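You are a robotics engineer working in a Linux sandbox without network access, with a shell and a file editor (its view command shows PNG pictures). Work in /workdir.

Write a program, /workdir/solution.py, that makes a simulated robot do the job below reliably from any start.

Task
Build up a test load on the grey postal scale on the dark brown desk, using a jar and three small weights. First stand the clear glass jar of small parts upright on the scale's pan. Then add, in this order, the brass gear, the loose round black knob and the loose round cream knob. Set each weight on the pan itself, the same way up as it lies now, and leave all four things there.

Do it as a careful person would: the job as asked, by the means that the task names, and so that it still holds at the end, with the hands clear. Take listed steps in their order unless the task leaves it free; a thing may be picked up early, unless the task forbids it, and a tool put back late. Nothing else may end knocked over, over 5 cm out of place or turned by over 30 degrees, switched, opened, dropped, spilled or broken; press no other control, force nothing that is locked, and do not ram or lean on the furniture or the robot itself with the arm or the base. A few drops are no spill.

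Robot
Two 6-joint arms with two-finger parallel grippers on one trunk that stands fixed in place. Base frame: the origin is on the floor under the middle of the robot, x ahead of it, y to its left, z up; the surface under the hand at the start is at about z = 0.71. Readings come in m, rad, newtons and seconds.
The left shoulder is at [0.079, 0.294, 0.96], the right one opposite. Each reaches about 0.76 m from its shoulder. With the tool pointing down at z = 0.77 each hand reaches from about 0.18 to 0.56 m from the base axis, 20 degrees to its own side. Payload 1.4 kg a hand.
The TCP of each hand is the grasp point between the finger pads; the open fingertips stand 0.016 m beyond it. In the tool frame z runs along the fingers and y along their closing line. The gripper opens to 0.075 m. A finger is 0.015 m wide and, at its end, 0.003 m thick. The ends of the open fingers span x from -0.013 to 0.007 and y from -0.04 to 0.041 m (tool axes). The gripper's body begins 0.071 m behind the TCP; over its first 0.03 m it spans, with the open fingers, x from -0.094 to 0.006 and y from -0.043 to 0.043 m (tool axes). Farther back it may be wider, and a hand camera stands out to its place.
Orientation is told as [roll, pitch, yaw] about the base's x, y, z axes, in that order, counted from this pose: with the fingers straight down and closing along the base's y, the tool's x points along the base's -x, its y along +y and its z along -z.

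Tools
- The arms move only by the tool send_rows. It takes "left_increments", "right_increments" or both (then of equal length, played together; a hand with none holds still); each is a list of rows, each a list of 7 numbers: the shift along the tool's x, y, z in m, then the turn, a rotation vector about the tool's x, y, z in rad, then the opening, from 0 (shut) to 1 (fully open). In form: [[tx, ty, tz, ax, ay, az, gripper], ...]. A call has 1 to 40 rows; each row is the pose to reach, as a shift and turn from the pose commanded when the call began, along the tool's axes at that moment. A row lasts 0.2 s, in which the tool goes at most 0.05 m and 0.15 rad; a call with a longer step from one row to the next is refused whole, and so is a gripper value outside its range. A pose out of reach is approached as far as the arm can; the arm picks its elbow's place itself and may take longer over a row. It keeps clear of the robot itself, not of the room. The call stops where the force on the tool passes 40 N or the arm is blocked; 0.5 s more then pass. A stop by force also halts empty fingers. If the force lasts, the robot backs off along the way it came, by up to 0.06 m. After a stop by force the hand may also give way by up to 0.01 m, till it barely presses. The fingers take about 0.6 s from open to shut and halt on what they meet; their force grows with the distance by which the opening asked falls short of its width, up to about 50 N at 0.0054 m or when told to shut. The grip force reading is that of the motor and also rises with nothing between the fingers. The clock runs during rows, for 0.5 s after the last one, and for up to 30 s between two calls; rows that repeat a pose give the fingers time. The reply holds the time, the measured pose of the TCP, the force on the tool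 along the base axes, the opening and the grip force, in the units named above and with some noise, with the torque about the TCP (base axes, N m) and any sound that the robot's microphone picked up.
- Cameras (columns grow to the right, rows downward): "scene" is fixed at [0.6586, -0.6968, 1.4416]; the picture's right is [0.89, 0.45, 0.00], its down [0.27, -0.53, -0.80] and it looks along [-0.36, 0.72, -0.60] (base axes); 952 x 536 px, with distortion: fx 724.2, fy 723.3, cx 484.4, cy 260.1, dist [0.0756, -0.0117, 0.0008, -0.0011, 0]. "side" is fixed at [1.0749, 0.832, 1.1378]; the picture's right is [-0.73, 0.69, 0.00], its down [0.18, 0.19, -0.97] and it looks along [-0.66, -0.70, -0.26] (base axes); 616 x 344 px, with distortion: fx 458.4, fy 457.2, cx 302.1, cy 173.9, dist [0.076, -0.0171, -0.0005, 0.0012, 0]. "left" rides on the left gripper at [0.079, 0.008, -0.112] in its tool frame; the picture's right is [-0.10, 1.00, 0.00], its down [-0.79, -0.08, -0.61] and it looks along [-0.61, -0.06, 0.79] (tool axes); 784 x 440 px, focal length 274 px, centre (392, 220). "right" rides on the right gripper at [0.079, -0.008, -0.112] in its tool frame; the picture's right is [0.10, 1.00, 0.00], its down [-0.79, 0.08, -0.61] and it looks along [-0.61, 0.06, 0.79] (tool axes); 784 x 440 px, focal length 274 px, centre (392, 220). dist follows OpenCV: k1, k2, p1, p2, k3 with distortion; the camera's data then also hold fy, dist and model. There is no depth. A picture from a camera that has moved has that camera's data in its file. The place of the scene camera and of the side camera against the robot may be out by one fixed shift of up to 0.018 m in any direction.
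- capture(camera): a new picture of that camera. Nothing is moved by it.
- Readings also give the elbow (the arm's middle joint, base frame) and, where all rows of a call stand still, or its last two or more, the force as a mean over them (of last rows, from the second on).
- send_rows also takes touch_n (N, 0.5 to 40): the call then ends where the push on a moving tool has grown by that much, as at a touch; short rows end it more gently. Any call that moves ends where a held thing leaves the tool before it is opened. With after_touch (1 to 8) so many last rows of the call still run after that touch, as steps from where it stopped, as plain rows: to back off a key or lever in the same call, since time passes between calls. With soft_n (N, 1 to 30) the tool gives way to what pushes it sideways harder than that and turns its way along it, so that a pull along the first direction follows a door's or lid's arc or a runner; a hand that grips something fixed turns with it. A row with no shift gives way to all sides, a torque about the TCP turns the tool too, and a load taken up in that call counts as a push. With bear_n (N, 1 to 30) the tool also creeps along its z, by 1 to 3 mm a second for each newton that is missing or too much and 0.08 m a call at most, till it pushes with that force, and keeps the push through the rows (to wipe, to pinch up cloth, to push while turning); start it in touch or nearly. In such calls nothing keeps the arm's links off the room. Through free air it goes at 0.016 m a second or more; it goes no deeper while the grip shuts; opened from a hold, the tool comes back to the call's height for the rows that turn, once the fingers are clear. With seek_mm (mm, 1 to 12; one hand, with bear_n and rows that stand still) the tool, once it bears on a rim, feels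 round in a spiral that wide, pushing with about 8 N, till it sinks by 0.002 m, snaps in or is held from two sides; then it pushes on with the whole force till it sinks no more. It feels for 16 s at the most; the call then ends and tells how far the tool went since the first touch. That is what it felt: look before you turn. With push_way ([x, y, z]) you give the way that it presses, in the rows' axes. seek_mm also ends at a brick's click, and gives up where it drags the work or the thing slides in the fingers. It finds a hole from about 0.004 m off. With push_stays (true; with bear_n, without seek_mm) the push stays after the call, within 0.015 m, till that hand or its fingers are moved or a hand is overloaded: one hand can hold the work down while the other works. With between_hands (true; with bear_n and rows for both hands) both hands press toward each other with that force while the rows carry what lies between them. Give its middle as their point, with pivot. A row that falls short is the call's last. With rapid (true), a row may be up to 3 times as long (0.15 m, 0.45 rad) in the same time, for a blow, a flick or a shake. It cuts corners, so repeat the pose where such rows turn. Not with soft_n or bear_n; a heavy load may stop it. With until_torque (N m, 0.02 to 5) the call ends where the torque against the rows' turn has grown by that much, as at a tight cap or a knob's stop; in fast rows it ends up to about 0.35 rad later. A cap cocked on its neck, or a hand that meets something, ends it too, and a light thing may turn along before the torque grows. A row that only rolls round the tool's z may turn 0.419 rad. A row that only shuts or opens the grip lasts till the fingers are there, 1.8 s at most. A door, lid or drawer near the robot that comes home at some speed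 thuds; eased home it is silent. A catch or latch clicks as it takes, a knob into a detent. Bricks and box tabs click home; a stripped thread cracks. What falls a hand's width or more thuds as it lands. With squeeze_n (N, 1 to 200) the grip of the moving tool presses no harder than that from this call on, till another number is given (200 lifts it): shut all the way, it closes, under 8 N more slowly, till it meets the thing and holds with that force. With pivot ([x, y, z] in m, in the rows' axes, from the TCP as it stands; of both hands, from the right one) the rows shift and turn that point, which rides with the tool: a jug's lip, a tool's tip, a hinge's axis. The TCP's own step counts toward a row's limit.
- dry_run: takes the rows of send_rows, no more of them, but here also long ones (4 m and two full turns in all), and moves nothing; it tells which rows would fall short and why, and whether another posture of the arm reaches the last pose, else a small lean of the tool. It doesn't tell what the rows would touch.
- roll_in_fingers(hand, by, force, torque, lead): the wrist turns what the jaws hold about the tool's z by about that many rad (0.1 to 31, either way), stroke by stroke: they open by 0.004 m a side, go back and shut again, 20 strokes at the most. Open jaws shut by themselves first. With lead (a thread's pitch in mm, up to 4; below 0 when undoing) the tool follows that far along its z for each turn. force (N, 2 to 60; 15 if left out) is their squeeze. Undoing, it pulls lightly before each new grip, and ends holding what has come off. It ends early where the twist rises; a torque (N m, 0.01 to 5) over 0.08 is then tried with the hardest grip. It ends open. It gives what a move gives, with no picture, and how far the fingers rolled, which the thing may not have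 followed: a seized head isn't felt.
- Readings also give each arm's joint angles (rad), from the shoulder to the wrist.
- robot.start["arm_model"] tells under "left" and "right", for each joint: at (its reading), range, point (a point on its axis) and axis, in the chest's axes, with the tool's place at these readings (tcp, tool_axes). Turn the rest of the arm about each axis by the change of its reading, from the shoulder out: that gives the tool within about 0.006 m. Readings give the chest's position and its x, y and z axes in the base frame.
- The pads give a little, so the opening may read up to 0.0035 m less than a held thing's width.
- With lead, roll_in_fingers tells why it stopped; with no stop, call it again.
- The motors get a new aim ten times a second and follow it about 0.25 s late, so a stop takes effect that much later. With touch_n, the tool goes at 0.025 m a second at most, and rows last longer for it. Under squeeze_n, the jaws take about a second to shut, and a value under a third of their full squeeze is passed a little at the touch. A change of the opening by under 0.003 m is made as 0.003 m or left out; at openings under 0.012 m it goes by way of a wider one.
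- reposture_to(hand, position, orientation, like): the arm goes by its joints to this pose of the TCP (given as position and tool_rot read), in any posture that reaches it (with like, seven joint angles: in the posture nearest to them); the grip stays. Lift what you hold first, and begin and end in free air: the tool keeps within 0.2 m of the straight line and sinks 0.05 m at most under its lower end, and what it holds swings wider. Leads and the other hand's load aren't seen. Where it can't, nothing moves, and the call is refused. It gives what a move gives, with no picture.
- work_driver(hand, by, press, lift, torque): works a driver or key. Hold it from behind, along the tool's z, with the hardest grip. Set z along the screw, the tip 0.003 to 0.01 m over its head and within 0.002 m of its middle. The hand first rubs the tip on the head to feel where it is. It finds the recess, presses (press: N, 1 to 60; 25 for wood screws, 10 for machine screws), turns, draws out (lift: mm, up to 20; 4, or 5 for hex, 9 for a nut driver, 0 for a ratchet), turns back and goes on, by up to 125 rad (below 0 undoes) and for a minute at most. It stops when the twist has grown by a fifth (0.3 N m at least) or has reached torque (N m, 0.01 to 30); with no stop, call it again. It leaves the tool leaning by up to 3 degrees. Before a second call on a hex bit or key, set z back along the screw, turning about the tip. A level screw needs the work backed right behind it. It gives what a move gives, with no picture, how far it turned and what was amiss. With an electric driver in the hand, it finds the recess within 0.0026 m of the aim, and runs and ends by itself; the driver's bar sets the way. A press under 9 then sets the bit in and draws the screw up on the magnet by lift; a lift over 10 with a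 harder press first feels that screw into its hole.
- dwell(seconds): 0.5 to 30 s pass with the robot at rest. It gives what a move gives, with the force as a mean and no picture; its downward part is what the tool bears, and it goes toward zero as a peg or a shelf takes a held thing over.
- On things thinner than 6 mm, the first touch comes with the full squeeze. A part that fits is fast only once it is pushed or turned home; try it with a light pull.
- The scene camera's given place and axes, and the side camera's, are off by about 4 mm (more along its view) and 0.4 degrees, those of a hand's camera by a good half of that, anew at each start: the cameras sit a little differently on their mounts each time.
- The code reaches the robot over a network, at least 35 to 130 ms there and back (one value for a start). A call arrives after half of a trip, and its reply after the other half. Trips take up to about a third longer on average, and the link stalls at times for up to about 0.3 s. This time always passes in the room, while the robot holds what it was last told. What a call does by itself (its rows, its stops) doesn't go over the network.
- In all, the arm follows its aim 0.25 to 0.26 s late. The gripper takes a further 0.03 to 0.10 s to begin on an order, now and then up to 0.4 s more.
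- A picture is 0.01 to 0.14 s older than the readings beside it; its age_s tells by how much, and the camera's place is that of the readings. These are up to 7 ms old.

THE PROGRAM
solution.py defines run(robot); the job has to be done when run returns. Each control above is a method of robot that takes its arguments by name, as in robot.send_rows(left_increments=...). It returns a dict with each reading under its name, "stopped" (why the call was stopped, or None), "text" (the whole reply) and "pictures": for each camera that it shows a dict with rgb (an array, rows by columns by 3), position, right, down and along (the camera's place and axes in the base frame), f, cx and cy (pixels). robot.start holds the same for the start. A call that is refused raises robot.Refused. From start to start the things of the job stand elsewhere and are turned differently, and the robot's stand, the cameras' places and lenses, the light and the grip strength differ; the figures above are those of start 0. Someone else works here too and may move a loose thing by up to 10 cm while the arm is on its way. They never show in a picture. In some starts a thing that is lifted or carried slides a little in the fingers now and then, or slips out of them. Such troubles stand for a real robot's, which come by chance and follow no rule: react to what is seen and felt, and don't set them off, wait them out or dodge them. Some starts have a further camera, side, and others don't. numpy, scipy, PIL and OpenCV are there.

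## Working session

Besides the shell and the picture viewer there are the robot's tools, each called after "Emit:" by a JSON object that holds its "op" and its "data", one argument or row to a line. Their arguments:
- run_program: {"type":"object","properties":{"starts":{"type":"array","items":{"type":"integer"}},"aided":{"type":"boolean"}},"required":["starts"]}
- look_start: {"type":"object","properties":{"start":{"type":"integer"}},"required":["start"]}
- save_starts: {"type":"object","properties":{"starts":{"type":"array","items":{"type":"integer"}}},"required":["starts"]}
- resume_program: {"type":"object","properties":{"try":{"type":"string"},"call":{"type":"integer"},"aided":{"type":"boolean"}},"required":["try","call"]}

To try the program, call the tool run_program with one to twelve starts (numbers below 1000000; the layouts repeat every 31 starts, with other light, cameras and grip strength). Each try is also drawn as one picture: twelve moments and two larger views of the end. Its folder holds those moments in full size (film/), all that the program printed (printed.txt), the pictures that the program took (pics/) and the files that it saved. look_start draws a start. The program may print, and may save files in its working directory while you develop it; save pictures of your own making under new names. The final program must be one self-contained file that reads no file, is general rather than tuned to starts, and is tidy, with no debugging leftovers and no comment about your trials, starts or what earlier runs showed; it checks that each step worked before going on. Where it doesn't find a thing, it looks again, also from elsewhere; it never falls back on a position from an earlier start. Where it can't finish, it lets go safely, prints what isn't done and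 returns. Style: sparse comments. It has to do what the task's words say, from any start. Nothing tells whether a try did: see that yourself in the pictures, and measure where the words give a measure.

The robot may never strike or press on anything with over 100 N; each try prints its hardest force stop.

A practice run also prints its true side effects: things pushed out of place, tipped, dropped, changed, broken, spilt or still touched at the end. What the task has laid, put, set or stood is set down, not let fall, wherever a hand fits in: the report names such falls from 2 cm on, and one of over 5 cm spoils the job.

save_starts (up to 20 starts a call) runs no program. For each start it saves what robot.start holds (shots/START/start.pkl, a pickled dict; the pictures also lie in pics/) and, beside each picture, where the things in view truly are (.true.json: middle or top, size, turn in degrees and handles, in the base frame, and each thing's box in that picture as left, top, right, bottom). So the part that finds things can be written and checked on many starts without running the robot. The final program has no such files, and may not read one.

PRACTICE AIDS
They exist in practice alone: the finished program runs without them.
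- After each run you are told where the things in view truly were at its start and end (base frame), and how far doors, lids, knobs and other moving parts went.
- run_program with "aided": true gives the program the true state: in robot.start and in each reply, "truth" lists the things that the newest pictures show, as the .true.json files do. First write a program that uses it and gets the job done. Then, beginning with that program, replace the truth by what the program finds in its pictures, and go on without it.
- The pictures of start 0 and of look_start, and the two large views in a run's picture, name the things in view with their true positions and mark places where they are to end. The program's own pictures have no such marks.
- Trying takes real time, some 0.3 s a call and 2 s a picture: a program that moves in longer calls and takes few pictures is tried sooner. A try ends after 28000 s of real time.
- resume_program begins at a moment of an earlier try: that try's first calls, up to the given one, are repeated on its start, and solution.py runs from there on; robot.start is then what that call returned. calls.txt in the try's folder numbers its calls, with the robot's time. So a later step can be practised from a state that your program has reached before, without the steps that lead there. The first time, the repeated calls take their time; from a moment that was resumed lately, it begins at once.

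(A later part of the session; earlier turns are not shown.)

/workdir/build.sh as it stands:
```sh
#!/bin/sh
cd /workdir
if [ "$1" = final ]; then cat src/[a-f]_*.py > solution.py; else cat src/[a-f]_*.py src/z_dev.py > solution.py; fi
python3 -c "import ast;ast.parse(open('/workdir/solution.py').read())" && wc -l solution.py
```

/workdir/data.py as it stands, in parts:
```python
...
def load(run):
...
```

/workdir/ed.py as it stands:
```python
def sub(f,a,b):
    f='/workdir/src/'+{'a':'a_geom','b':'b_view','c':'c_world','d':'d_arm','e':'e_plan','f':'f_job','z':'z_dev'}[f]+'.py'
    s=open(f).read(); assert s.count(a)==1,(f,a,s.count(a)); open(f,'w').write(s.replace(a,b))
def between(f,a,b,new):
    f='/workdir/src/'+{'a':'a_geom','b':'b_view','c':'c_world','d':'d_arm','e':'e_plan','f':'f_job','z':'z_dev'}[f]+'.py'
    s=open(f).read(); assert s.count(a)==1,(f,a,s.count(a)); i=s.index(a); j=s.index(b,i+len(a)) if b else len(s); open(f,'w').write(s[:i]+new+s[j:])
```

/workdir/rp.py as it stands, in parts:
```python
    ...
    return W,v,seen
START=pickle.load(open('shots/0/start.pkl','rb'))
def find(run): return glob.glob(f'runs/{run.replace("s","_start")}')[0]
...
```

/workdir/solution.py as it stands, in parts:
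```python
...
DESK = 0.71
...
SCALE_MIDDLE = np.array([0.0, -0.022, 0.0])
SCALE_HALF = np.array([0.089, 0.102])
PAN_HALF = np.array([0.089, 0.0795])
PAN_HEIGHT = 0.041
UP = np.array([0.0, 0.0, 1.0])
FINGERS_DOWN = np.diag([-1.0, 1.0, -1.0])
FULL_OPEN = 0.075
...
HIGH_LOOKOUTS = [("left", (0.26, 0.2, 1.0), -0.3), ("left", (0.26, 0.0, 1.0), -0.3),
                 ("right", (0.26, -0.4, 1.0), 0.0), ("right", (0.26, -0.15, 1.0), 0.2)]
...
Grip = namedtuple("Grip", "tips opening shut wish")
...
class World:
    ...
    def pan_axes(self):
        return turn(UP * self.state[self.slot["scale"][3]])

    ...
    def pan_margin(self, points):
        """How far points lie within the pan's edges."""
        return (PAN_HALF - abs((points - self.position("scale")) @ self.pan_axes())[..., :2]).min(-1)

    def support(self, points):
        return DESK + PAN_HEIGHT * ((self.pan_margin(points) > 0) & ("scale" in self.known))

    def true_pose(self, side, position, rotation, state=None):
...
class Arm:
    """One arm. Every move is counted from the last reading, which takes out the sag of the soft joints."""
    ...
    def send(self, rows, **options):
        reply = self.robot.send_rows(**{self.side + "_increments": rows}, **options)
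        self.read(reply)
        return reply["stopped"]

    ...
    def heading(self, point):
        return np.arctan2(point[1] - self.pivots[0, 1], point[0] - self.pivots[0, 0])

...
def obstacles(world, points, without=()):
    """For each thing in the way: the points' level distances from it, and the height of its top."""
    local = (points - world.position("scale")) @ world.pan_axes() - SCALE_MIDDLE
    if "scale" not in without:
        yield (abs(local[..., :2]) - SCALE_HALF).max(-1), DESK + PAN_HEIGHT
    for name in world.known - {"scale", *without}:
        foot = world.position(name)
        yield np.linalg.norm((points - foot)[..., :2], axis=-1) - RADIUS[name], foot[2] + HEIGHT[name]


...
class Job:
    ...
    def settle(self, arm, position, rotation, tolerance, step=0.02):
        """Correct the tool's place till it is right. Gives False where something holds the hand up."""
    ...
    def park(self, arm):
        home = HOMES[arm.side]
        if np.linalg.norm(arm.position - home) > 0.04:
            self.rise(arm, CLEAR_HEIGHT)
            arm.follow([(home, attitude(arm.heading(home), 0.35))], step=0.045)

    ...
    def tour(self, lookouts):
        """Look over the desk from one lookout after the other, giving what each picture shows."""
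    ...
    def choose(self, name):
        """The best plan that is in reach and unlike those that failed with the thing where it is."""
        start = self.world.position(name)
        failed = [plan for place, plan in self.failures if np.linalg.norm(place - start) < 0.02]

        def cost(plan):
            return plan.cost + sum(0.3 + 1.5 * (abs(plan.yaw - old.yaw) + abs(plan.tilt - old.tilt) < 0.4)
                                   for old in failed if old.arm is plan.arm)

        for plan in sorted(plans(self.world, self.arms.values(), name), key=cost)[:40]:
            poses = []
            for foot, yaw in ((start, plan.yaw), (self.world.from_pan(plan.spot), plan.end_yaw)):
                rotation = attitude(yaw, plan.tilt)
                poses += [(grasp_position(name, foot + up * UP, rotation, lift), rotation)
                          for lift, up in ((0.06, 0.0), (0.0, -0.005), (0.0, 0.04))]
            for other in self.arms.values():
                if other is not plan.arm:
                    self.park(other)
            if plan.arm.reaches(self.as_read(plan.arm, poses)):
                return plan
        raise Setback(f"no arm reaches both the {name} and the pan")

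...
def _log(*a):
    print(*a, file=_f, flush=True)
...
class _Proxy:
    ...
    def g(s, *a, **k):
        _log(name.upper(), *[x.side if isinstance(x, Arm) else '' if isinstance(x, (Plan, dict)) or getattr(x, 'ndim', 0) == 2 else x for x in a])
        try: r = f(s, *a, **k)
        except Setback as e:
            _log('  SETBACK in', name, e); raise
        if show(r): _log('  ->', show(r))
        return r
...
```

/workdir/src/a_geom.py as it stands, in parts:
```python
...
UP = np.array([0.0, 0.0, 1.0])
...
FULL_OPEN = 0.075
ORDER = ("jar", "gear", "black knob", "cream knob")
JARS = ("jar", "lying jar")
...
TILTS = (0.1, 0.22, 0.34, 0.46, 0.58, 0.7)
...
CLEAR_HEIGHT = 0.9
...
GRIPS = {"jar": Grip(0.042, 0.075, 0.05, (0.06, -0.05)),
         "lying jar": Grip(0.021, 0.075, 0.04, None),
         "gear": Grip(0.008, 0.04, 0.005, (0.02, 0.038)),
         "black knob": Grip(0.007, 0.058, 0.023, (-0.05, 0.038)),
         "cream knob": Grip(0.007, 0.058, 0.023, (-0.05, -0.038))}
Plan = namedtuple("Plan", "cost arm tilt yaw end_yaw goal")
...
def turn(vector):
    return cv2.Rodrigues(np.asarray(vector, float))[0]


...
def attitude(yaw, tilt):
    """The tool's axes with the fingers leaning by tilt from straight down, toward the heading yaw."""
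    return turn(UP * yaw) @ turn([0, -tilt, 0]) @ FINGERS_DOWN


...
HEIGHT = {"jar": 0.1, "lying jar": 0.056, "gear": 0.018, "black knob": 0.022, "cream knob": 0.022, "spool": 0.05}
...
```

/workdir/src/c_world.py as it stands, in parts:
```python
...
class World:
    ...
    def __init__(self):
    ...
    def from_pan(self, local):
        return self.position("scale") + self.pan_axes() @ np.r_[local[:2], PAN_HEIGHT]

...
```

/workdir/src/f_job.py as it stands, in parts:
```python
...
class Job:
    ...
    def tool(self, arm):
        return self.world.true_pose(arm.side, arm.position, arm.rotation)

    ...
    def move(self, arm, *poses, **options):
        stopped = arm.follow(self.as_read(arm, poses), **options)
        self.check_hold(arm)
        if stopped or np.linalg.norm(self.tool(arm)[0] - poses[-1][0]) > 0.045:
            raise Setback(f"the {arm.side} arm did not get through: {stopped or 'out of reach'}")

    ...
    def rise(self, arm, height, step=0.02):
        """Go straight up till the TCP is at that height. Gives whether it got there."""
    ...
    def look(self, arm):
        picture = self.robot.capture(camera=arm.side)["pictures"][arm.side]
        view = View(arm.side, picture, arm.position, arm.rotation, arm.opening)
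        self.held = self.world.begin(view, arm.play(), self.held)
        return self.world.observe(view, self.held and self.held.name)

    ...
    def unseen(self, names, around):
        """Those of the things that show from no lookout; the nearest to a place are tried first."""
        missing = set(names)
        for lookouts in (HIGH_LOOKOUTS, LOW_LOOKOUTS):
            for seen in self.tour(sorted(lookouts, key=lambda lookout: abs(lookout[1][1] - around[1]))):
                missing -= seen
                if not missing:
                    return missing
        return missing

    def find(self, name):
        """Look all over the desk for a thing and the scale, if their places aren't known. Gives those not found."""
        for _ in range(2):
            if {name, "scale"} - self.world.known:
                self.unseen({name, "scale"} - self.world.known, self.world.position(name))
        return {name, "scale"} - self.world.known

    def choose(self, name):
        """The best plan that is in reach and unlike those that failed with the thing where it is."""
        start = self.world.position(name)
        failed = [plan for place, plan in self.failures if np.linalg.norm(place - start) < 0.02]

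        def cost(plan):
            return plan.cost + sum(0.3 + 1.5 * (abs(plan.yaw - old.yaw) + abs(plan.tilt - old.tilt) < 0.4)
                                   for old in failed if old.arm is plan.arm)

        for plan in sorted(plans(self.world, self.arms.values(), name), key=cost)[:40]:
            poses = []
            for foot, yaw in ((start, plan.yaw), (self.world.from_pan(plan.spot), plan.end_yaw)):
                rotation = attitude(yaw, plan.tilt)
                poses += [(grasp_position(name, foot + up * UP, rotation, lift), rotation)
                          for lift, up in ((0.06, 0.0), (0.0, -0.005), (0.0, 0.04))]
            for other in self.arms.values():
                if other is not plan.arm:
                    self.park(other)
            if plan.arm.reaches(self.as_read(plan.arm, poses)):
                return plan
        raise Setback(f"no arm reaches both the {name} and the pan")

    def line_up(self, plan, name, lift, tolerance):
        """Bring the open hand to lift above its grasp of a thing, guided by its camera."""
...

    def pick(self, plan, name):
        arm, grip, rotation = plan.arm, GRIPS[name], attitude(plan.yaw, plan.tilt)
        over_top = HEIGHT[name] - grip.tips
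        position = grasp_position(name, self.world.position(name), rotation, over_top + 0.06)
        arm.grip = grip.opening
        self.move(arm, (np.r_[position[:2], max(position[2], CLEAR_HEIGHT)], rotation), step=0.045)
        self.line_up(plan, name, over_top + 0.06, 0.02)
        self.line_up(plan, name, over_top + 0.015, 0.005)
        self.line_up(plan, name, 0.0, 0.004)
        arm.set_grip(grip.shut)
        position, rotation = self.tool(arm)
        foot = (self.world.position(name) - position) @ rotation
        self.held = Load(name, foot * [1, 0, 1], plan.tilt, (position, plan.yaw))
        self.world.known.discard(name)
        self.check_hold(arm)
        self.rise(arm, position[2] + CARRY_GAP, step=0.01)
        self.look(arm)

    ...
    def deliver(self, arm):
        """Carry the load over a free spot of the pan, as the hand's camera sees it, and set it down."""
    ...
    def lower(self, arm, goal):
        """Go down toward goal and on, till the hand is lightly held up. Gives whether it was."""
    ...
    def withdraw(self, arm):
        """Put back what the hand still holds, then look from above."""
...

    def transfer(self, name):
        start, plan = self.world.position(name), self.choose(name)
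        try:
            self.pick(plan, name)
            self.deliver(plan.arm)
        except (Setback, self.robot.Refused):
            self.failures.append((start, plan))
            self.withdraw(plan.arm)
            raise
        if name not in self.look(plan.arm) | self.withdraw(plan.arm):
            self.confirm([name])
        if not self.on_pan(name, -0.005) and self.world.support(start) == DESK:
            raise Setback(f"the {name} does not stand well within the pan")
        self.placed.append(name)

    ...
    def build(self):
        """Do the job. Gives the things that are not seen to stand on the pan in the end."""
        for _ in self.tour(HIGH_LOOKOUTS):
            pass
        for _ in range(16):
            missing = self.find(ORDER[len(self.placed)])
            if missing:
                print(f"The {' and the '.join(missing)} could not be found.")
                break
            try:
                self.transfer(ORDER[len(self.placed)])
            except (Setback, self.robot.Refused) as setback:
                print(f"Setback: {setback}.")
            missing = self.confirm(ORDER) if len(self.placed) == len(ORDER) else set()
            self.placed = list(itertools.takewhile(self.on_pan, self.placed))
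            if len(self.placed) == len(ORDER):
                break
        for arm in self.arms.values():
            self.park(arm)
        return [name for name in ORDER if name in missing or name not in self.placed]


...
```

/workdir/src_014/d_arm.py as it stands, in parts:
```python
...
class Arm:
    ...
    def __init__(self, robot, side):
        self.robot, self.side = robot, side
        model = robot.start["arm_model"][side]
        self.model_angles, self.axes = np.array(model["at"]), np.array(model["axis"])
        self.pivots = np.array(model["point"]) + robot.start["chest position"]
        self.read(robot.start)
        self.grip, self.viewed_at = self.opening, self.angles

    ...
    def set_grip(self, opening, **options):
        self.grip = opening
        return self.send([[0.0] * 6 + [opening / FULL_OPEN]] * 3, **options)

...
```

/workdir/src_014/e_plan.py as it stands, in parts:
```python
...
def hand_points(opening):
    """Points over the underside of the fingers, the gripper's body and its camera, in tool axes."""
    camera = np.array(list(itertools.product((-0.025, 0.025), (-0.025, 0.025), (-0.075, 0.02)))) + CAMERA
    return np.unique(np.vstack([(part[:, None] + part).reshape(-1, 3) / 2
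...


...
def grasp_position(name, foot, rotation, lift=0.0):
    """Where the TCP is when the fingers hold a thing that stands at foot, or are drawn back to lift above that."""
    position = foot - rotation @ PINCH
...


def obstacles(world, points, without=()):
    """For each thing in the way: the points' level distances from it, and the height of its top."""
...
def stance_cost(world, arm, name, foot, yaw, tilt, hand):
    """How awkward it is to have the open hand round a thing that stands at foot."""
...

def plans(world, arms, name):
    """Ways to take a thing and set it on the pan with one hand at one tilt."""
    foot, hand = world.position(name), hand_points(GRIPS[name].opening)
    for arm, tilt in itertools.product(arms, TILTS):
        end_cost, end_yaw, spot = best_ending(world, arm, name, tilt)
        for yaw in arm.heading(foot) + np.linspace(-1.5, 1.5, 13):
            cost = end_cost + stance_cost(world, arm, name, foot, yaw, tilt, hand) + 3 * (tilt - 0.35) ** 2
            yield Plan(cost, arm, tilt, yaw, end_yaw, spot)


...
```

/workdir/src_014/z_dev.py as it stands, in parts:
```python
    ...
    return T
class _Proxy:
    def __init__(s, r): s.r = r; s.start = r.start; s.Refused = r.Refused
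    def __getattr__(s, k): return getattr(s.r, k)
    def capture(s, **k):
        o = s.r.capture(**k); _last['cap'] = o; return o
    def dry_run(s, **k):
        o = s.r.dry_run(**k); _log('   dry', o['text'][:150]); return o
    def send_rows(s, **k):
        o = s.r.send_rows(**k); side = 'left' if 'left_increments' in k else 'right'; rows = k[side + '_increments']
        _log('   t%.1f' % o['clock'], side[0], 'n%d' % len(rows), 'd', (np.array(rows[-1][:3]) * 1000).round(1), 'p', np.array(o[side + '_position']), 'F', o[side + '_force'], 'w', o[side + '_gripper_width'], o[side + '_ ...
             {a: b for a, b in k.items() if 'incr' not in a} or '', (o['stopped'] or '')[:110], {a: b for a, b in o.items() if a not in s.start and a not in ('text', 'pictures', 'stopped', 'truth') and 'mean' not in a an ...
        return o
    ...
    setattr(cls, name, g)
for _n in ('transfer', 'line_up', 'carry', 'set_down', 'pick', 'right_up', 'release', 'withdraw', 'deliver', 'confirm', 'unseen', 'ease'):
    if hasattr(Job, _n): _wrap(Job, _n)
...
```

```bash
cd /workdir; export OMP_NUM_THREADS=1; python3 - <<'E'
from ed import *
sub('e','''            yield Plan(cost, arm, tilt, yaw, end_yaw, spot)
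''','''            yield Plan(cost, arm, tilt, yaw, end_yaw, world.from_pan(spot))


def raising_plans(world, arms, name):
    """Ways to take the lying jar by its lid and bring that over the jar's middle."""
    pose, hand = world.state[world.slot[name]], hand_points(GRIPS[name].opening)
    goal = pose[:3] + turn(UP * pose[3]) @ [-0.065, 0.0, 0.063]
    for arm, tilt, half_turn in itertools.product(arms, TILTS, (0, np.pi)):
        yaw = (pose[3] + half_turn) % (2 * np.pi) - np.pi
        yield Plan(stance_cost(world, arm, name, pose[:3], yaw, tilt, hand) + 3 * (tilt - 0.35) ** 2,
                   arm, tilt, yaw, yaw, goal)
''')
sub('f','''    def choose(self, name):''','''    def choose(self, name, ways):''')
sub('f','''sorted(plans(self.world''','''sorted(ways(self.world''')
sub('e','def plans(','def transfer_plans(')
sub('f','''(self.world.from_pan(plan.spot), plan.end_yaw)''','''(plan.goal, plan.end_yaw)''')
between('f','''    def pick(self''','''        position, rotation = self.tool(arm)
        foot = (self''','''    def approach(self, plan, name):
        """Put the open fingers round a thing."""
        rotation, over_top = attitude(plan.yaw, plan.tilt), HEIGHT[name] - GRIPS[name].tips
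        position = grasp_position(name, self.world.position(name), rotation, over_top + 0.06)
        plan.arm.grip = GRIPS[name].opening
        self.move(plan.arm, (np.r_[position[:2], max(position[2], CLEAR_HEIGHT)], rotation), step=0.045)
        self.line_up(plan, name, over_top + 0.06, 0.02)
        self.line_up(plan, name, over_top + 0.015, 0.005)
        self.line_up(plan, name, 0.0, 0.004)

    def pick(self, plan, name):
        arm = plan.arm
        self.approach(plan, name)
        arm.set_grip(GRIPS[name].shut)
''')
between('f','''    def transfer(self''','''        if name not in self.look(plan.arm) |''','''    @contextlib.contextmanager
    def attempt(self, name, ways):
        """Give a plan for a thing; after a setback, note the plan as failed and clear the hand away."""
        start, plan = self.world.position(name), self.choose(name, ways)
        try:
            yield plan
        except (Setback, self.robot.Refused):
            self.failures.append((start, plan))
            self.withdraw(plan.arm)
            raise

    def stand_up(self, name):
        """Raise the lying jar by its lid, pinched so lightly that the jar swings onto its foot."""
        with self.attempt(name, raising_plans) as plan:
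            self.approach(plan, name)
            position, rotation = self.tool(plan.arm)
            end = grasp_position(name, plan.goal, rotation)
            self.world.known.discard(name)
            try:
                plan.arm.set_grip(0.0, squeeze_n=4)
                self.rise(plan.arm, end[2], step=0.008)
                self.move(plan.arm, (end, rotation), step=0.008)
                self.lower(plan.arm, end)
            finally:
                plan.arm.set_grip(FULL_OPEN, squeeze_n=200)
        self.withdraw(plan.arm)

    def transfer(self, name):
        start = self.world.position(name)
        with self.attempt(name, transfer_plans) as plan:
            self.pick(plan, name)
            self.deliver(plan.arm)
''')
sub('f','''                missing -= seen
''','''                missing -= {name.replace("lying ", "") for name in seen}
''')
between('f','    def find(self, name):','    def choose(','''    def find(self, name):
        """Look all over the desk for a thing and the scale, if their places aren't known. Gives those not found."""
        missing = {name, "scale"} - self.world.known
        for _ in range(2):
            missing = missing and self.unseen(missing, self.world.position(name))
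        return missing

''')
sub('f','''                self.transfer(ORDER[len(self.placed)])
''','''                if "lying jar" in self.world.known:
                    self.stand_up("lying jar")
                else:
                    self.transfer(ORDER[len(self.placed)])
''')
sub('z',"'right_up'","'stand_up', 'lower'")
sub('z',"def __init__(s, r): s.r = r; s.start = r.start;","def __init__(s, r): s.r = r; s.start = {**_MODEL, **r.start};")
import pickle
s=pickle.load(open('shots/0/start.pkl','rb'))
import json,numpy as np
sub('z',"class _Proxy:","_MODEL = "+repr(json.loads(json.dumps({k:s[k] for k in ('arm_model','chest position')},default=lambda a:a.tolist())))+"\nclass _Proxy:")
E
./build.sh; head -22 runs/013_start63/calls.txt | cut -c1-100 | tail -9
```

```text
1170 solution.py
14 15.8 s capture
15 17.3 s send_rows
16 17.4 s capture
17 17.9 s capture
18 19.4 s send_rows
19 20.2 s send_rows
20 20.3 s capture
21 22.2 s send_rows
22 22.2 s capture
```

Emit:
{"op": "resume_program", "data": {
  "try": "013_start63",
  "call": 19,
  "aided": true
}}

```text
start 63: the program ran to its end; ended at 214 s after 162 calls; force stops 0; side effects: none; picture: runs/015_start63/film.png
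truly, at the start (base frame, m): parts jar middle [0.34, -0.269, 0.76], turned 93.0 degrees; postal scale pan top [0.462, -0.015, 0.751], turned 0.0 degrees; brass gear middle [0.434, 0.133, 0.719], turned 89.0 degrees; spare knob middle [0.304, -0.025, 0.721], turned -8.0 degrees; spare knob middle [0.328, -0.133, 0.721], turned 119.0 degrees; wire spool middle [0.482, -0.36, 0.735], turned 0.0 degrees; postal scale middle [0.462, -0.037, 0.73], turned 0.0 degrees; desk left writing slide middle [0.534, 0.0, 0.661], slid to 0.0 (shut 0.0, open 0.3); bottle of varnish middle [0.76, -0.19, 0.917], turned -90.0 degrees; oil pen middle [0.765, -0.14, 0.942], turned -90.0 degrees; tin of flux middle [0.76, -0.075, 0.9], turned -90.0 degrees; felt pen middle [0.77, -0.36, 0.966], turned 180.0 degrees; bottle of ink middle [0.765, -0.005, 0.935], turned -90.0 degrees; desk left top drawer middle [0.504, 0.0, 0.557], slid to 0.0 (shut 0.0, open 0.38); felt pen middle [0.795, -0.336, 0.966], turned 90.0 degrees; bottle of cement middle [0.76, 0.04, 0.912], turned -90.0 degrees
truly, at the end (base frame, m): parts jar middle [0.504, -0.047, 0.801], turned 81.0 degrees; postal scale pan top [0.462, -0.015, 0.751], turned 0.0 degrees; brass gear middle [0.476, 0.023, 0.76], turned 43.0 degrees; spare knob middle [0.408, 0.031, 0.762], turned 7.0 degrees; spare knob middle [0.41, -0.047, 0.762], turned 106.0 degrees; wire spool middle [0.482, -0.36, 0.735], turned 0.0 degrees
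truly, parts that move: desk left writing slide slides from 0 (shut) to 300 (open) mm: 0 at the start, 0 to 0 on the way, 0 at the end; desk left top drawer slides from 0 (shut) to 380 (open) mm: 0 at the start, 0 to 0 on the way, 0 at the end; gooseneck lamp power switch turns from 0 (shut) to 18 (open) degrees: -0 at the start, -0 to -0 on the way, -0 at the end; desk speaker volume knob turns from 0 (shut) to 180 (open) degrees: 0 at the start, 0 to 0 on the way, 0 at the end; desk left file drawer slides from 0 (shut) to 400 (open) mm: 0 at the start, 0 to 0 on the way, 0 at the end
The jar, the gear and both knobs stand on the pan.
```

```bash
cd /workdir; export OMP_NUM_THREADS=1; sed -n '/STAND_UP/,/^PICK/p' runs/015_start63/log.txt | grep -v est-true | cut -c1-130 | head -48; cat > jar.py <<'E'
import pickle,sys,glob
for r in sys.argv[1:]:
 for d in sorted(glob.glob('runs/'+r.replace('s','_start'))):
  m=pickle.load(open(d+'/meta.pkl','rb'));last=None;o=[]
  for i,x in enumerate(m):
    p=[(t.get('centre'),t.get('tilt')) for t in x['truth'] if t['name']=='parts jar']
    if p and p!=last and not x['held']: o.append('%d:%s/%d'%(i,*p[0]));last=p
  print(d[5:],*o)
E
python3 jar.py 015s63
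```

```text
STAND_UP lying jar
CHOOSE lying jar <function raising_plans at 0x7f56eda8d760>
   t49.8 l n8 d [107.3 331.9 -39. ] p [0.25   0.3488 1.0004] F [-2.4, -0.7, -1.5] w 0.0039 0.0   
   dry every row is in reach
  -> Plan(cost=np.float64(0.15827735506437823), arm='right', tilt=0.34, yaw=np.float64(0.8964699685208872), end_yaw=np.float64(0.8
   t52.6 r n11 d [-23.2  96.7 118. ] p [ 0.3343 -0.2725  0.9003] F [-3.7, -1.3, -0.9] w 0.0748 0.0   
LINE_UP  lying jar 0.095 0.02
   t53.8 r n3 d [15.3 -2.  55.8] p [ 0.3445 -0.2699  0.847 ] F [-1.8, -0.2, 2.1] w 0.0748 0.1   
 LOOK 5 1.4s scale/0 0.97, jar/None 0.26, lying/None 0.87, lying/0 0.96, gear/0.14 0.47, black/0 0.99, cream/0 0.98, spool/0 0.99 
LINE_UP  lying jar 0.05 0.005
   t56.5 r n3 d [ 2.7  3.5 52.5] p [ 0.3516 -0.2552  0.7964] F [1.2, -1.3, 3.4] w 0.0748 0.0   
 LOOK 6 1.0s scale/0 0.93, jar/None 0.33, lying/None 0.47, lying/0 0.93, gear/0.14 0.00, black/0 0.99, cream/0 0.99, spool/0 0.99 
LINE_UP  lying jar 0.0 0.004
   t58.8 r n3 d [ 2.1 -0.3 52.8] p [ 0.3593 -0.2409  0.7443] F [-2.5, -0.8, 3.1] w 0.0748 0.0   
   t59.6 r n1 d [-1.  -2.1 -1.7] p [ 0.3595 -0.2408  0.7446] F [-5.6, -1.0, 1.8] w 0.0748 0.1   
   t60.5 r n1 d [-0.7 -2.  -1.5] p [ 0.3607 -0.2423  0.7458] F [2.3, -1.0, -0.9] w 0.0748 0.0   
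 LOOK 7 0.7s scale/0.14 0.00, jar/None 0.00, lying/None 0.87, lying/0 0.95, gear/0.14 0.00, black/0 0.99, cream/0 0.99, spool/0 0.
   t64.7 r n3 d [0. 0. 0.] p [ 0.3606 -0.2428  0.7457] F [-1.5, -0.1, -0.7] w 0.0468 6.2 {'squeeze_n': 4}  
   t66.9 r n8 d [-21.8   0.2 -59.6] p [ 0.3544 -0.2436  0.8022] F [0.9, -0.5, -3.7] w 0.0465 4.1   
   t67.9 r n2 d [-6.4 -4.4 -5.3] p [ 0.3583 -0.243   0.8077] F [-0.3, -0.2, -4.3] w 0.0465 4.0   
   t70.2 r n9 d [-64.1  -4.9  21.2] p [ 0.4028 -0.1928  0.8163] F [-7.1, -2.4, -1.3] w 0.0465 4.0   
LOWER right [ 0.3981 -0.201   0.8106]
   t71.4 r n3 d [1.8 1.9 6.9] p [ 0.405  -0.1897  0.8161] F [-2.1, -1.7, 2.9] w 0.0465 4.0   
   t72.6 r n3 d [4.6 0.9 5.6] p [ 0.4063 -0.1898  0.8154] F [-4.6, -1.7, 4.7] w 0.0468 4.2   
EASE right
   t73.4 r n1 d [-0.6 -0.  -1.5] p [ 0.4063 -0.1898  0.8154] F [-4.3, -2.0, 5.2] w 0.0468 4.3   
   t75.2 r n3 d [0. 0. 0.] p [ 0.406  -0.1904  0.8157] F [-0.3, -0.7, 0.8] w 0.0745 0.2 {'squeeze_n': 200}  
WITHDRAW right
   t76.8 r n5 d [-30.1  -1.5 -77.2] p [ 0.405  -0.1907  0.8843] F [-2.8, -0.8, -1.8] w 0.0745 0.0   
   t77.6 r n1 d [ -5.8  -0.8 -13. ] p [ 0.407  -0.1901  0.8983] F [-0.7, -1.2, -2.2] w 0.0745 0.0   
 LOOK 8 1.6s scale/0 0.93, jar/None 0.89, lying/None 0.41, jar/None 0.89, gear/0.14 0.31, black/0 0.98, cream/0 0.99, spool/0.14 0
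TRANSFER jar
CHOOSE jar <function transfer_plans at 0x7f56eda8d6c0>
   dry every row is in reach
  -> Plan(cost=np.float64(0.46258073573541797), arm='right', tilt=0.34, yaw=np.float64(0.7773600570711623), end_yaw=np.float64(0.5
PICK  jar
015_start63 0:[0.386, -0.21, 0.738]/90 8:[0.404, -0.193, 0.76]/0 17:[0.504, -0.047, 0.801]/0
```

```bash
cd /workdir; export OMP_NUM_THREADS=1; cat build.sh; sed -i 's/\[-0.065, 0.0, 0.063\]/[-0.062, 0.0, 0.068]/' src/e_plan.py; cat > h_tip.py <<'E'

def _build(s):
    W = s.world
    for _ in s.tour(HIGH_LOOKOUTS): pass
    rng = np.random.default_rng(int(abs(W.position('jar')[0]) * 1e6))
    def true():
        t = [t for t in _last['cap']['truth'] if t['name'] == 'parts jar']
        return (t[0]['centre'], t[0]['tilt']) if t else None
    for k in range(5):
        if s.find('jar') or 'jar' not in W.known: break
        foot = W.position('jar')
        for _ in range(200):
            a = rng.uniform(-np.pi, np.pi); d = np.array([np.cos(a), np.sin(a), 0]); pts = foot + np.outer([-0.05, 0.05, 0.09, 0.14], d)
            if min(g.min() for g, _ in obstacles(W, pts, {'jar'})) > 0.04 and 0.33 < pts[-1, 0] < 0.6 and pts[-1, 1] > -0.6: break
        arm = s.arms['right']; s.park(s.arms['left']); s.rise(arm, 0.9); arm.grip = 0.004
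        p = foot - 0.05 * d; R = attitude(arm.heading(foot), 0.3 if foot[0] < 0.48 else 0.5)
        try:
            s.move(arm, (np.r_[p[:2], 0.9], R)); s.settle(arm, np.r_[p[:2], 0.81], R, 0.004)
            s.move(arm, (np.r_[(foot + 0.06 * d)[:2], 0.81], R), step=0.012)
        except Setback as e: _log('RESULT push', e)
        s.rise(arm, 0.9); W.known.discard('jar'); s.look(arm); s.failures = []
        _log('RESULT knocked %.0f' % np.degrees(a), true())
        for j in range(4):
            if s.find('jar'): _log('RESULT   not found', true()); return ['x']
            if 'lying jar' not in W.known: break
            pose = W.state[W.slot['lying jar']].copy()
            try: s.stand_up('lying jar'); _log('RESULT   raised', pose.round(2), true(), sorted(W.known & set(JARS)))
            except Setback as e: _log('RESULT   setback', pose.round(2), e, true())
    return []
Job.build = _build
E
./build.sh; cat h_tip.py >> solution.py
```

```text
#!/bin/sh
cd /workdir
if [ "$1" = final ]; then cat src/[a-f]_*.py > solution.py; else cat src/[a-f]_*.py src/z_dev.py > solution.py; fi
python3 -c "import ast;ast.parse(open('/workdir/solution.py').read())" && wc -l solution.py
1170 solution.py
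```

Emit:
{"op": "run_program", "data": {
  "starts": [70,71,72,73],
  "aided": true
}}

```text
start 70: the program ran to its end; ended at 327 s after 232 calls; force stops 0; side effects: none; picture: runs/016_start70/film.png
truly, at the start (base frame, m): parts jar middle [0.421, -0.32, 0.76], turned -29.0 degrees; postal scale pan top [0.582, -0.065, 0.751], turned 0.0 degrees; brass gear middle [0.367, 0.096, 0.719], turned -116.0 degrees; spare knob middle [0.382, 0.029, 0.721], turned 73.0 degrees; spare knob middle [0.44, -0.108, 0.721], turned -118.0 degrees; wire spool middle [0.602, -0.41, 0.735], turned 0.0 degrees; postal scale middle [0.582, -0.087, 0.73], turned 0.0 degrees; desk left writing slide middle [0.534, -0.05, 0.661], slid to 0.0 (shut 0.0, open 0.3)
truly, at the end (base frame, m): parts jar middle [0.546, -0.322, 0.76], turned -62.0 degrees; postal scale pan top [0.582, -0.065, 0.751], turned 0.0 degrees; brass gear middle [0.367, 0.096, 0.719], turned -116.0 degrees; spare knob middle [0.382, 0.029, 0.721], turned 73.0 degrees; spare knob middle [0.44, -0.108, 0.721], turned -118.0 degrees; gooseneck lamp power switch middle [0.314, 0.624, 0.961], turned to -0.0 degrees (shut 0.0, open 18.0); gooseneck lamp middle [0.253, 0.67, 1.122], turned 0.0 degrees; desk microphone middle [0.05, 0.67, 1.086], turned 30.0 degrees; desk speaker middle [0.19, 0.73, 1.03], turned -20.0 degrees; book middle [0.05, 0.4, 0.671], turned 3.0 degrees; stiff coiled cable middle [0.26, 0.7, 0.825], turned 140.0 degrees; stiff coiled cable middle [0.26, 0.7, 0.803], turned 70.0 degrees; book middle [0.05, 0.4, 0.647], turned 0.0 degrees; stiff coiled cable middle [0.26, 0.7, 0.781], turned 0.0 degrees; postal scale middle [0.582, -0.087, 0.73], turned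 0.0 degrees; desk left writing slide middle [0.534, -0.05, 0.661], slid to 0.0 (shut 0.0, open 0.3)
truly, parts that move: desk left writing slide slides from 0 (shut) to 300 (open) mm: 0 at the start, 0 to 0 on the way, 0 at the end; gooseneck lamp power switch turns from 0 (shut) to 18 (open) degrees: -0 at the start, -0 to -0 on the way, -0 at the end; desk left top drawer slides from 0 (shut) to 380 (open) mm: 0 at the start, 0 to 0 on the way, 0 at the end; desk speaker volume knob turns from 0 (shut) to 180 (open) degrees: 0 at the start, 0 to 0 on the way, 0 at the end
The jar, the gear and both knobs stand on the pan.

start 71: the program ran to its end; ended at 229 s after 160 calls; force stops 0; side effects: none; picture: runs/016_start71/film.png
truly, at the start (base frame, m): parts jar middle [0.348, -0.343, 0.76], turned 128.0 degrees; postal scale pan top [0.53, -0.08, 0.751], turned 0.0 degrees; brass gear middle [0.368, 0.011, 0.719], turned -40.0 degrees; spare knob middle [0.318, -0.062, 0.721], turned -122.0 degrees; spare knob middle [0.396, -0.073, 0.721], turned 165.0 degrees; postal scale middle [0.53, -0.102, 0.73], turned 0.0 degrees; wire spool middle [0.55, -0.425, 0.735], turned 0.0 degrees; desk left writing slide middle [0.534, 0.0, 0.661], slid to 0.0 (shut 0.0, open 0.3); bottle of varnish middle [0.76, -0.19, 0.917], turned -90.0 degrees
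truly, at the end (base frame, m): parts jar middle [0.423, -0.432, 0.76], turned 117.0 degrees; postal scale pan top [0.53, -0.08, 0.751], turned 0.0 degrees; brass gear middle [0.368, 0.011, 0.719], turned -40.0 degrees; spare knob middle [0.318, -0.062, 0.721], turned -122.0 degrees; spare knob middle [0.396, -0.073, 0.721], turned 165.0 degrees; wire spool middle [0.55, -0.425, 0.735], turned 0.0 degrees; felt pen middle [0.77, -0.36, 0.966], turned 180.0 degrees; postal scale middle [0.53, -0.102, 0.73], turned 0.0 degrees; pen cup middle [0.795, -0.36, 0.925], turned 0.0 degrees; felt pen middle [0.795, -0.336, 0.966], turned 90.0 degrees; gooseneck lamp middle [0.253, 0.72, 1.122], turned 0.0 degrees; bottle of varnish middle [0.76, -0.19, 0.917], turned -90.0 degrees; book middle [0.05, 0.45, 0.671], turned 3.0 degrees; book middle [0.05, 0.45, 0.647], turned 0.0 degrees; desk lamp power switch middle [0.794, -0.62, 0.905], turned to -0.0 degrees (shut 0.0, open 18.0); desk microphone middle [0.05, 0.72, 1.086], turned 30.0 degrees
truly, parts that move: desk left writing slide slides from 0 (shut) to 300 (open) mm: 0 at the start, 0 to 0 on the way, 0 at the end; desk left top drawer slides from 0 (shut) to 380 (open) mm: 0 at the start, 0 to 0 on the way, 0 at the end; desk lamp power switch turns from 0 (shut) to 18 (open) degrees: -0 at the start, -0 to -0 on the way, -0 at the end; desk speaker volume knob turns from 0 (shut) to 180 (open) degrees: 0 at the start, 0 to 0 on the way, 0 at the end
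The jar, the gear and both knobs stand on the pan.

start 72: the program ran to its end; ended at 220 s after 156 calls; force stops 0; side effects: jar tipped; picture: runs/016_start72/film.png
truly, at the start (base frame, m): parts jar middle [0.504, -0.213, 0.76], turned 120.0 degrees; postal scale pan top [0.442, -0.015, 0.751], turned 0.0 degrees; brass gear middle [0.43, 0.147, 0.719], turned -170.0 degrees; spare knob middle [0.293, -0.058, 0.721], turned 51.0 degrees; spare knob middle [0.251, -0.222, 0.721], turned -34.0 degrees; wire spool middle [0.462, -0.36, 0.735], turned 0.0 degrees; postal scale middle [0.442, -0.037, 0.73], turned 0.0 degrees; bottle of varnish middle [0.71, -0.19, 0.917], turned -90.0 degrees; desk left writing slide middle [0.484, 0.0, 0.661], slid to 0.0 (shut 0.0, open 0.3); oil pen middle [0.715, -0.14, 0.942], turned -90.0 degrees; tin of flux middle [0.71, -0.075, 0.9], turned -90.0 degrees; felt pen middle [0.72, -0.36, 0.966], turned 180.0 degrees; felt pen middle [0.745, -0.336, 0.966], turned 90.0 degrees; pen cup middle [0.745, -0.36, 0.925], turned 0.0 degrees
truly, at the end (base frame, m): parts jar middle [0.497, -0.177, 0.738], turned 105.0 degrees; postal scale pan top [0.442, -0.015, 0.751], turned 0.0 degrees; brass gear middle [0.43, 0.147, 0.719], turned -170.0 degrees; spare knob middle [0.293, -0.058, 0.721], turned 51.0 degrees; spare knob middle [0.251, -0.222, 0.721], turned -34.0 degrees; wire spool middle [0.462, -0.36, 0.735], turned 0.0 degrees
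truly, parts that move: desk left writing slide slides from 0 (shut) to 300 (open) mm: 0 at the start, 0 to 0 on the way, 0 at the end; desk left top drawer slides from 0 (shut) to 380 (open) mm: 0 at the start, 0 to 0 on the way, 0 at the end
The jar, the gear and both knobs stand on the pan.

start 73: the program ran to its end; ended at 234 s after 164 calls; force stops 0; side effects: none; picture: runs/016_start73/film.png
truly, at the start (base frame, m): parts jar middle [0.386, -0.224, 0.76], turned -99.0 degrees; postal scale pan top [0.508, -0.015, 0.751], turned 0.0 degrees; brass gear middle [0.351, 0.161, 0.719], turned -113.0 degrees; spare knob middle [0.334, -0.019, 0.721], turned 71.0 degrees; spare knob middle [0.299, -0.252, 0.721], turned -139.0 degrees; postal scale middle [0.508, -0.037, 0.73], turned 0.0 degrees; wire spool middle [0.528, -0.36, 0.735], turned 0.0 degrees; bottle of cement middle [0.71, 0.04, 0.912], turned -90.0 degrees; bottle of varnish middle [0.71, -0.19, 0.917], turned -90.0 degrees; bottle of ink middle [0.715, -0.005, 0.935], turned -90.0 degrees; oil pen middle [0.715, -0.14, 0.942], turned -90.0 degrees; tin of flux middle [0.71, -0.075, 0.9], turned -90.0 degrees; felt pen middle [0.72, -0.36, 0.966], turned 180.0 degrees; desk left top drawer middle [0.454, 0.0, 0.557], slid to 0.0 (shut 0.0, open 0.38); felt pen middle [0.745, -0.336, 0.966], turned 90.0 degrees; pen cup middle [0.745, -0.36, 0.925], turned 0.0 degrees
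truly, at the end (base frame, m): parts jar middle [0.455, -0.264, 0.76], turned -95.0 degrees; postal scale pan top [0.508, -0.015, 0.751], turned 0.0 degrees; brass gear middle [0.351, 0.161, 0.719], turned -113.0 degrees; spare knob middle [0.334, -0.019, 0.721], turned 71.0 degrees; spare knob middle [0.299, -0.252, 0.721], turned -139.0 degrees; wire spool middle [0.528, -0.36, 0.735], turned 0.0 degrees; bottle of varnish middle [0.71, -0.19, 0.917], turned -90.0 degrees; oil pen middle [0.715, -0.14, 0.942], turned -90.0 degrees; felt pen middle [0.72, -0.36, 0.966], turned 180.0 degrees; postal scale middle [0.508, -0.037, 0.73], turned 0.0 degrees; pen cup middle [0.745, -0.36, 0.925], turned 0.0 degrees; felt pen middle [0.745, -0.336, 0.966], turned 90.0 degrees; tin of flux middle [0.71, -0.075, 0.9], turned -90.0 degrees; felt pen middle [0.745, -0.384, 0.966], turned -90.0 degrees; felt pen middle [0.77, -0.36, 0.966], turned 0.0 degrees; wire spool middle [0.8, -0.2, 0.91], turned 17.0 degrees
truly, parts that move: desk left top drawer slides from 0 (shut) to 380 (open) mm: 0 at the start, 0 to 0 on the way, 0 at the end; desk left writing slide slides from 0 (shut) to 300 (open) mm: 0 at the start, 0 to 0 on the way, 0 at the end
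The jar, the gear and both knobs stand on the pan.
```

```bash
cd /workdir; ./build.sh; for r in runs/016*; do echo $r; grep RESULT $r/log.txt | cut -c7-150; done
```

```text
1170 solution.py
runs/016_start70
 knocked -79 ([0.442, -0.392, 0.738], 90)
   raised [ 0.45 -0.44  0.71  4.97] ([0.433, -0.377, 0.76], 0) ['jar']
 knocked 85 ([0.43, -0.302, 0.738], 90)
   raised [ 0.43 -0.26  0.71  1.54] ([0.429, -0.352, 0.76], 0) []
 knocked 29 ([0.501, -0.33, 0.738], 90)
   raised [ 0.55 -0.31  0.71  0.19] ([0.533, -0.335, 0.738], 90) []
   setback [ 0.58 -0.32  0.71  0.07] the lying jar is no longer where it was ([0.533, -0.335, 0.738], 90)
   raised [ 0.58 -0.32  0.71  0.05] ([0.521, -0.332, 0.76], 0) ['jar']
 knocked -134 ([0.487, -0.399, 0.738], 90)
   raised [ 0.47 -0.42  0.71  4.13] ([0.515, -0.368, 0.76], 0) ['jar']
 knocked 57 ([0.559, -0.306, 0.738], 90)
   raised [ 0.58 -0.26  0.71  0.94] ([0.546, -0.322, 0.76], 0) []
runs/016_start71
 knocked 41 ([0.414, -0.307, 0.738], 90)
   raised [ 0.45 -0.29  0.71  0.52] ([0.369, -0.328, 0.76], 0) ['jar']
 knocked -57 ([0.398, -0.397, 0.738], 90)
   raised [ 0.42 -0.44  0.71  5.15] ([0.395, -0.385, 0.76], 0) ['jar']
 knocked -40 ([0.46, -0.422, 0.738], 90)
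   raised [ 0.5  -0.44  0.71  5.77] ([0.421, -0.399, 0.76], 0) []
 knocked -98 ([0.417, -0.474, 0.738], 90)
   raised [ 0.42 -0.52  0.71  4.65] ([0.413, -0.463, 0.76], 0) []
 knocked 77 ([0.437, -0.392, 0.738], 90)
   raised [ 0.45 -0.35  0.71  1.26] ([0.423, -0.432, 0.76], 0) ['jar']
runs/016_start72
 knocked -157 ([0.434, -0.24, 0.738], 90)
   raised [ 0.4  -0.26  0.71  3.51] ([0.487, -0.22, 0.76], 0) ['jar']
 knocked -159 ([0.414, -0.243, 0.738], 90)
   raised [ 0.38 -0.26  0.71  3.45] ([0.464, -0.228, 0.76], 0) ['jar']
 knocked -136 ([0.423, -0.196, 0.76], 0)
 knocked 3 ([0.497, -0.177, 0.738], 90)
   setback [ 0.54 -0.17  0.71  0.23] the hand met something on its way to the lying jar ([0.497, -0.177, 0.738], 90)
   setback [ 0.54 -0.17  0.71  0.24] the hand met something on its way to the lying jar ([0.497, -0.177, 0.738], 90)
   setback [ 0.54 -0.17  0.71  0.25] the hand met something on its way to the lying jar ([0.497, -0.177, 0.738], 90)
   setback [ 0.54 -0.17  0.71  0.25] the hand met something on its way to the lying jar ([0.497, -0.177, 0.738], 90)
runs/016_start73
 knocked -81 ([0.41, -0.296, 0.738], 90)
   raised [ 0.42 -0.33  0.71  5.02] ([0.412, -0.282, 0.76], 0) ['jar']
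 knocked 32 ([0.473, -0.238, 0.738], 90)
   raised [ 0.51 -0.21  0.71  0.61] ([0.434, -0.265, 0.76], 0) ['jar']
 knocked -1 ([0.509, -0.264, 0.738], 90)
   raised [ 0.55 -0.26  0.71  0.01] ([0.455, -0.266, 0.76], 0) []
 knocked -10 ([0.528, -0.286, 0.738], 90)
   raised [ 0.57 -0.3   0.71  6.03] ([0.511, -0.282, 0.76], 0) ['jar']
 knocked 167 ([0.439, -0.262, 0.738], 90)
   raised [ 0.4  -0.25  0.71  2.9 ] ([0.455, -0.264, 0.76], 0) ['jar']
```

```bash
cd /workdir; export OMP_NUM_THREADS=1; python3 - <<'E'
from ed import *
sub('a','Grip(0.021, 0.075, 0.04, None)','Grip(0.021, 0.064, 0.0, None)')
sub('f','plan.arm.set_grip(0.0, squeeze_n=4)','plan.arm.set_grip(GRIPS[name].shut, squeeze_n=4)')
sub('f','no arm reaches both the {name} and the pan','no arm has the reach to move the {name}')
sub('a','''PAN_HEIGHT = 0.041
''','''PAN_HEIGHT = 0.041
HOUSING_HEIGHT = 0.035
''')
sub('c','''    def support(self, points):
        return DESK + PAN_HEIGHT * ((self.pan_margin(points) > 0) & ("scale" in self.known))
''','''    def scale_gap(self, points):
        """How far points lie outside the scale, seen from above."""
        return (abs((points - self.position("scale")) @ self.pan_axes() - SCALE_MIDDLE)[..., :2] - SCALE_HALF).max(-1)

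    def support(self, points):
        height = np.where(self.pan_margin(points) > 0, PAN_HEIGHT, HOUSING_HEIGHT * (self.scale_gap(points) < 0))
        return DESK + height * ("scale" in self.known)
''')
sub('e','''    local = (points - world.position("scale")) @ world.pan_axes() - SCALE_MIDDLE
''','')
sub('e','''(abs(local[..., :2]) - SCALE_HALF).max(-1), DESK''','''world.scale_gap(points), DESK''')
E
cat > h_slip.py <<'E'

_st = dict(left=None, done=set(), rng=None, job=None)
_deliver = Job.deliver
def _d(s, arm):
    if _st['rng'] is None: _st['rng'] = np.random.default_rng(int(abs(arm.position[0]) * 1e6))
    if s.held.name not in _st['done']:
        _st['done'].add(s.held.name)
        n = np.linalg.norm((s.world.from_pan([0, 0])[:2] + GRIPS[s.held.name].wish - arm.position[:2])) / 0.011
        _st['left'] = int(_st['rng'].uniform(0.15, 0.85) * n)
    return _deliver(s, arm)
Job.deliver = _d
_follow = Arm.follow
def _fo(s, poses, step=0.035, **k):
    if step == 0.025 and _st['left'] is not None:
        rows = s.rows(poses, step, 0.12)
        if _st['left'] < len(rows):
            i = _st['left']; _st['left'] = None
            rows = [list(r) for r in (rows + rows[-1:] * 3)[:i + 3]]
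            for r in rows[i:i + 2]: r[6] = (s.opening + 0.003) / FULL_OPEN
            _log('RESULT slip at', s.position)
            r = s.send(rows); return r or 'left the tool'
        _st['left'] -= len(rows)
    return _follow(s, poses, step, **k)
Arm.follow = _fo
_wd = Job.withdraw
def _w(s, arm):
    r = _wd(s, arm)
    _log('RESULT   ', *['%s%s/%d' % (t['name'][-4:], t['centre'], t['tilt']) for t in _last['cap']['truth'] if t['name'] in ('parts jar', 'brass gear', 'spare knob') and (t['tilt'] > 3 or np.linalg.norm(np.array(t['centre'][:2]) - arm.position[:2]) < 0.05)])
    return r
Job.withdraw = _w
E
./build.sh; cat h_slip.py >> solution.py
```

```text
1175 solution.py
```

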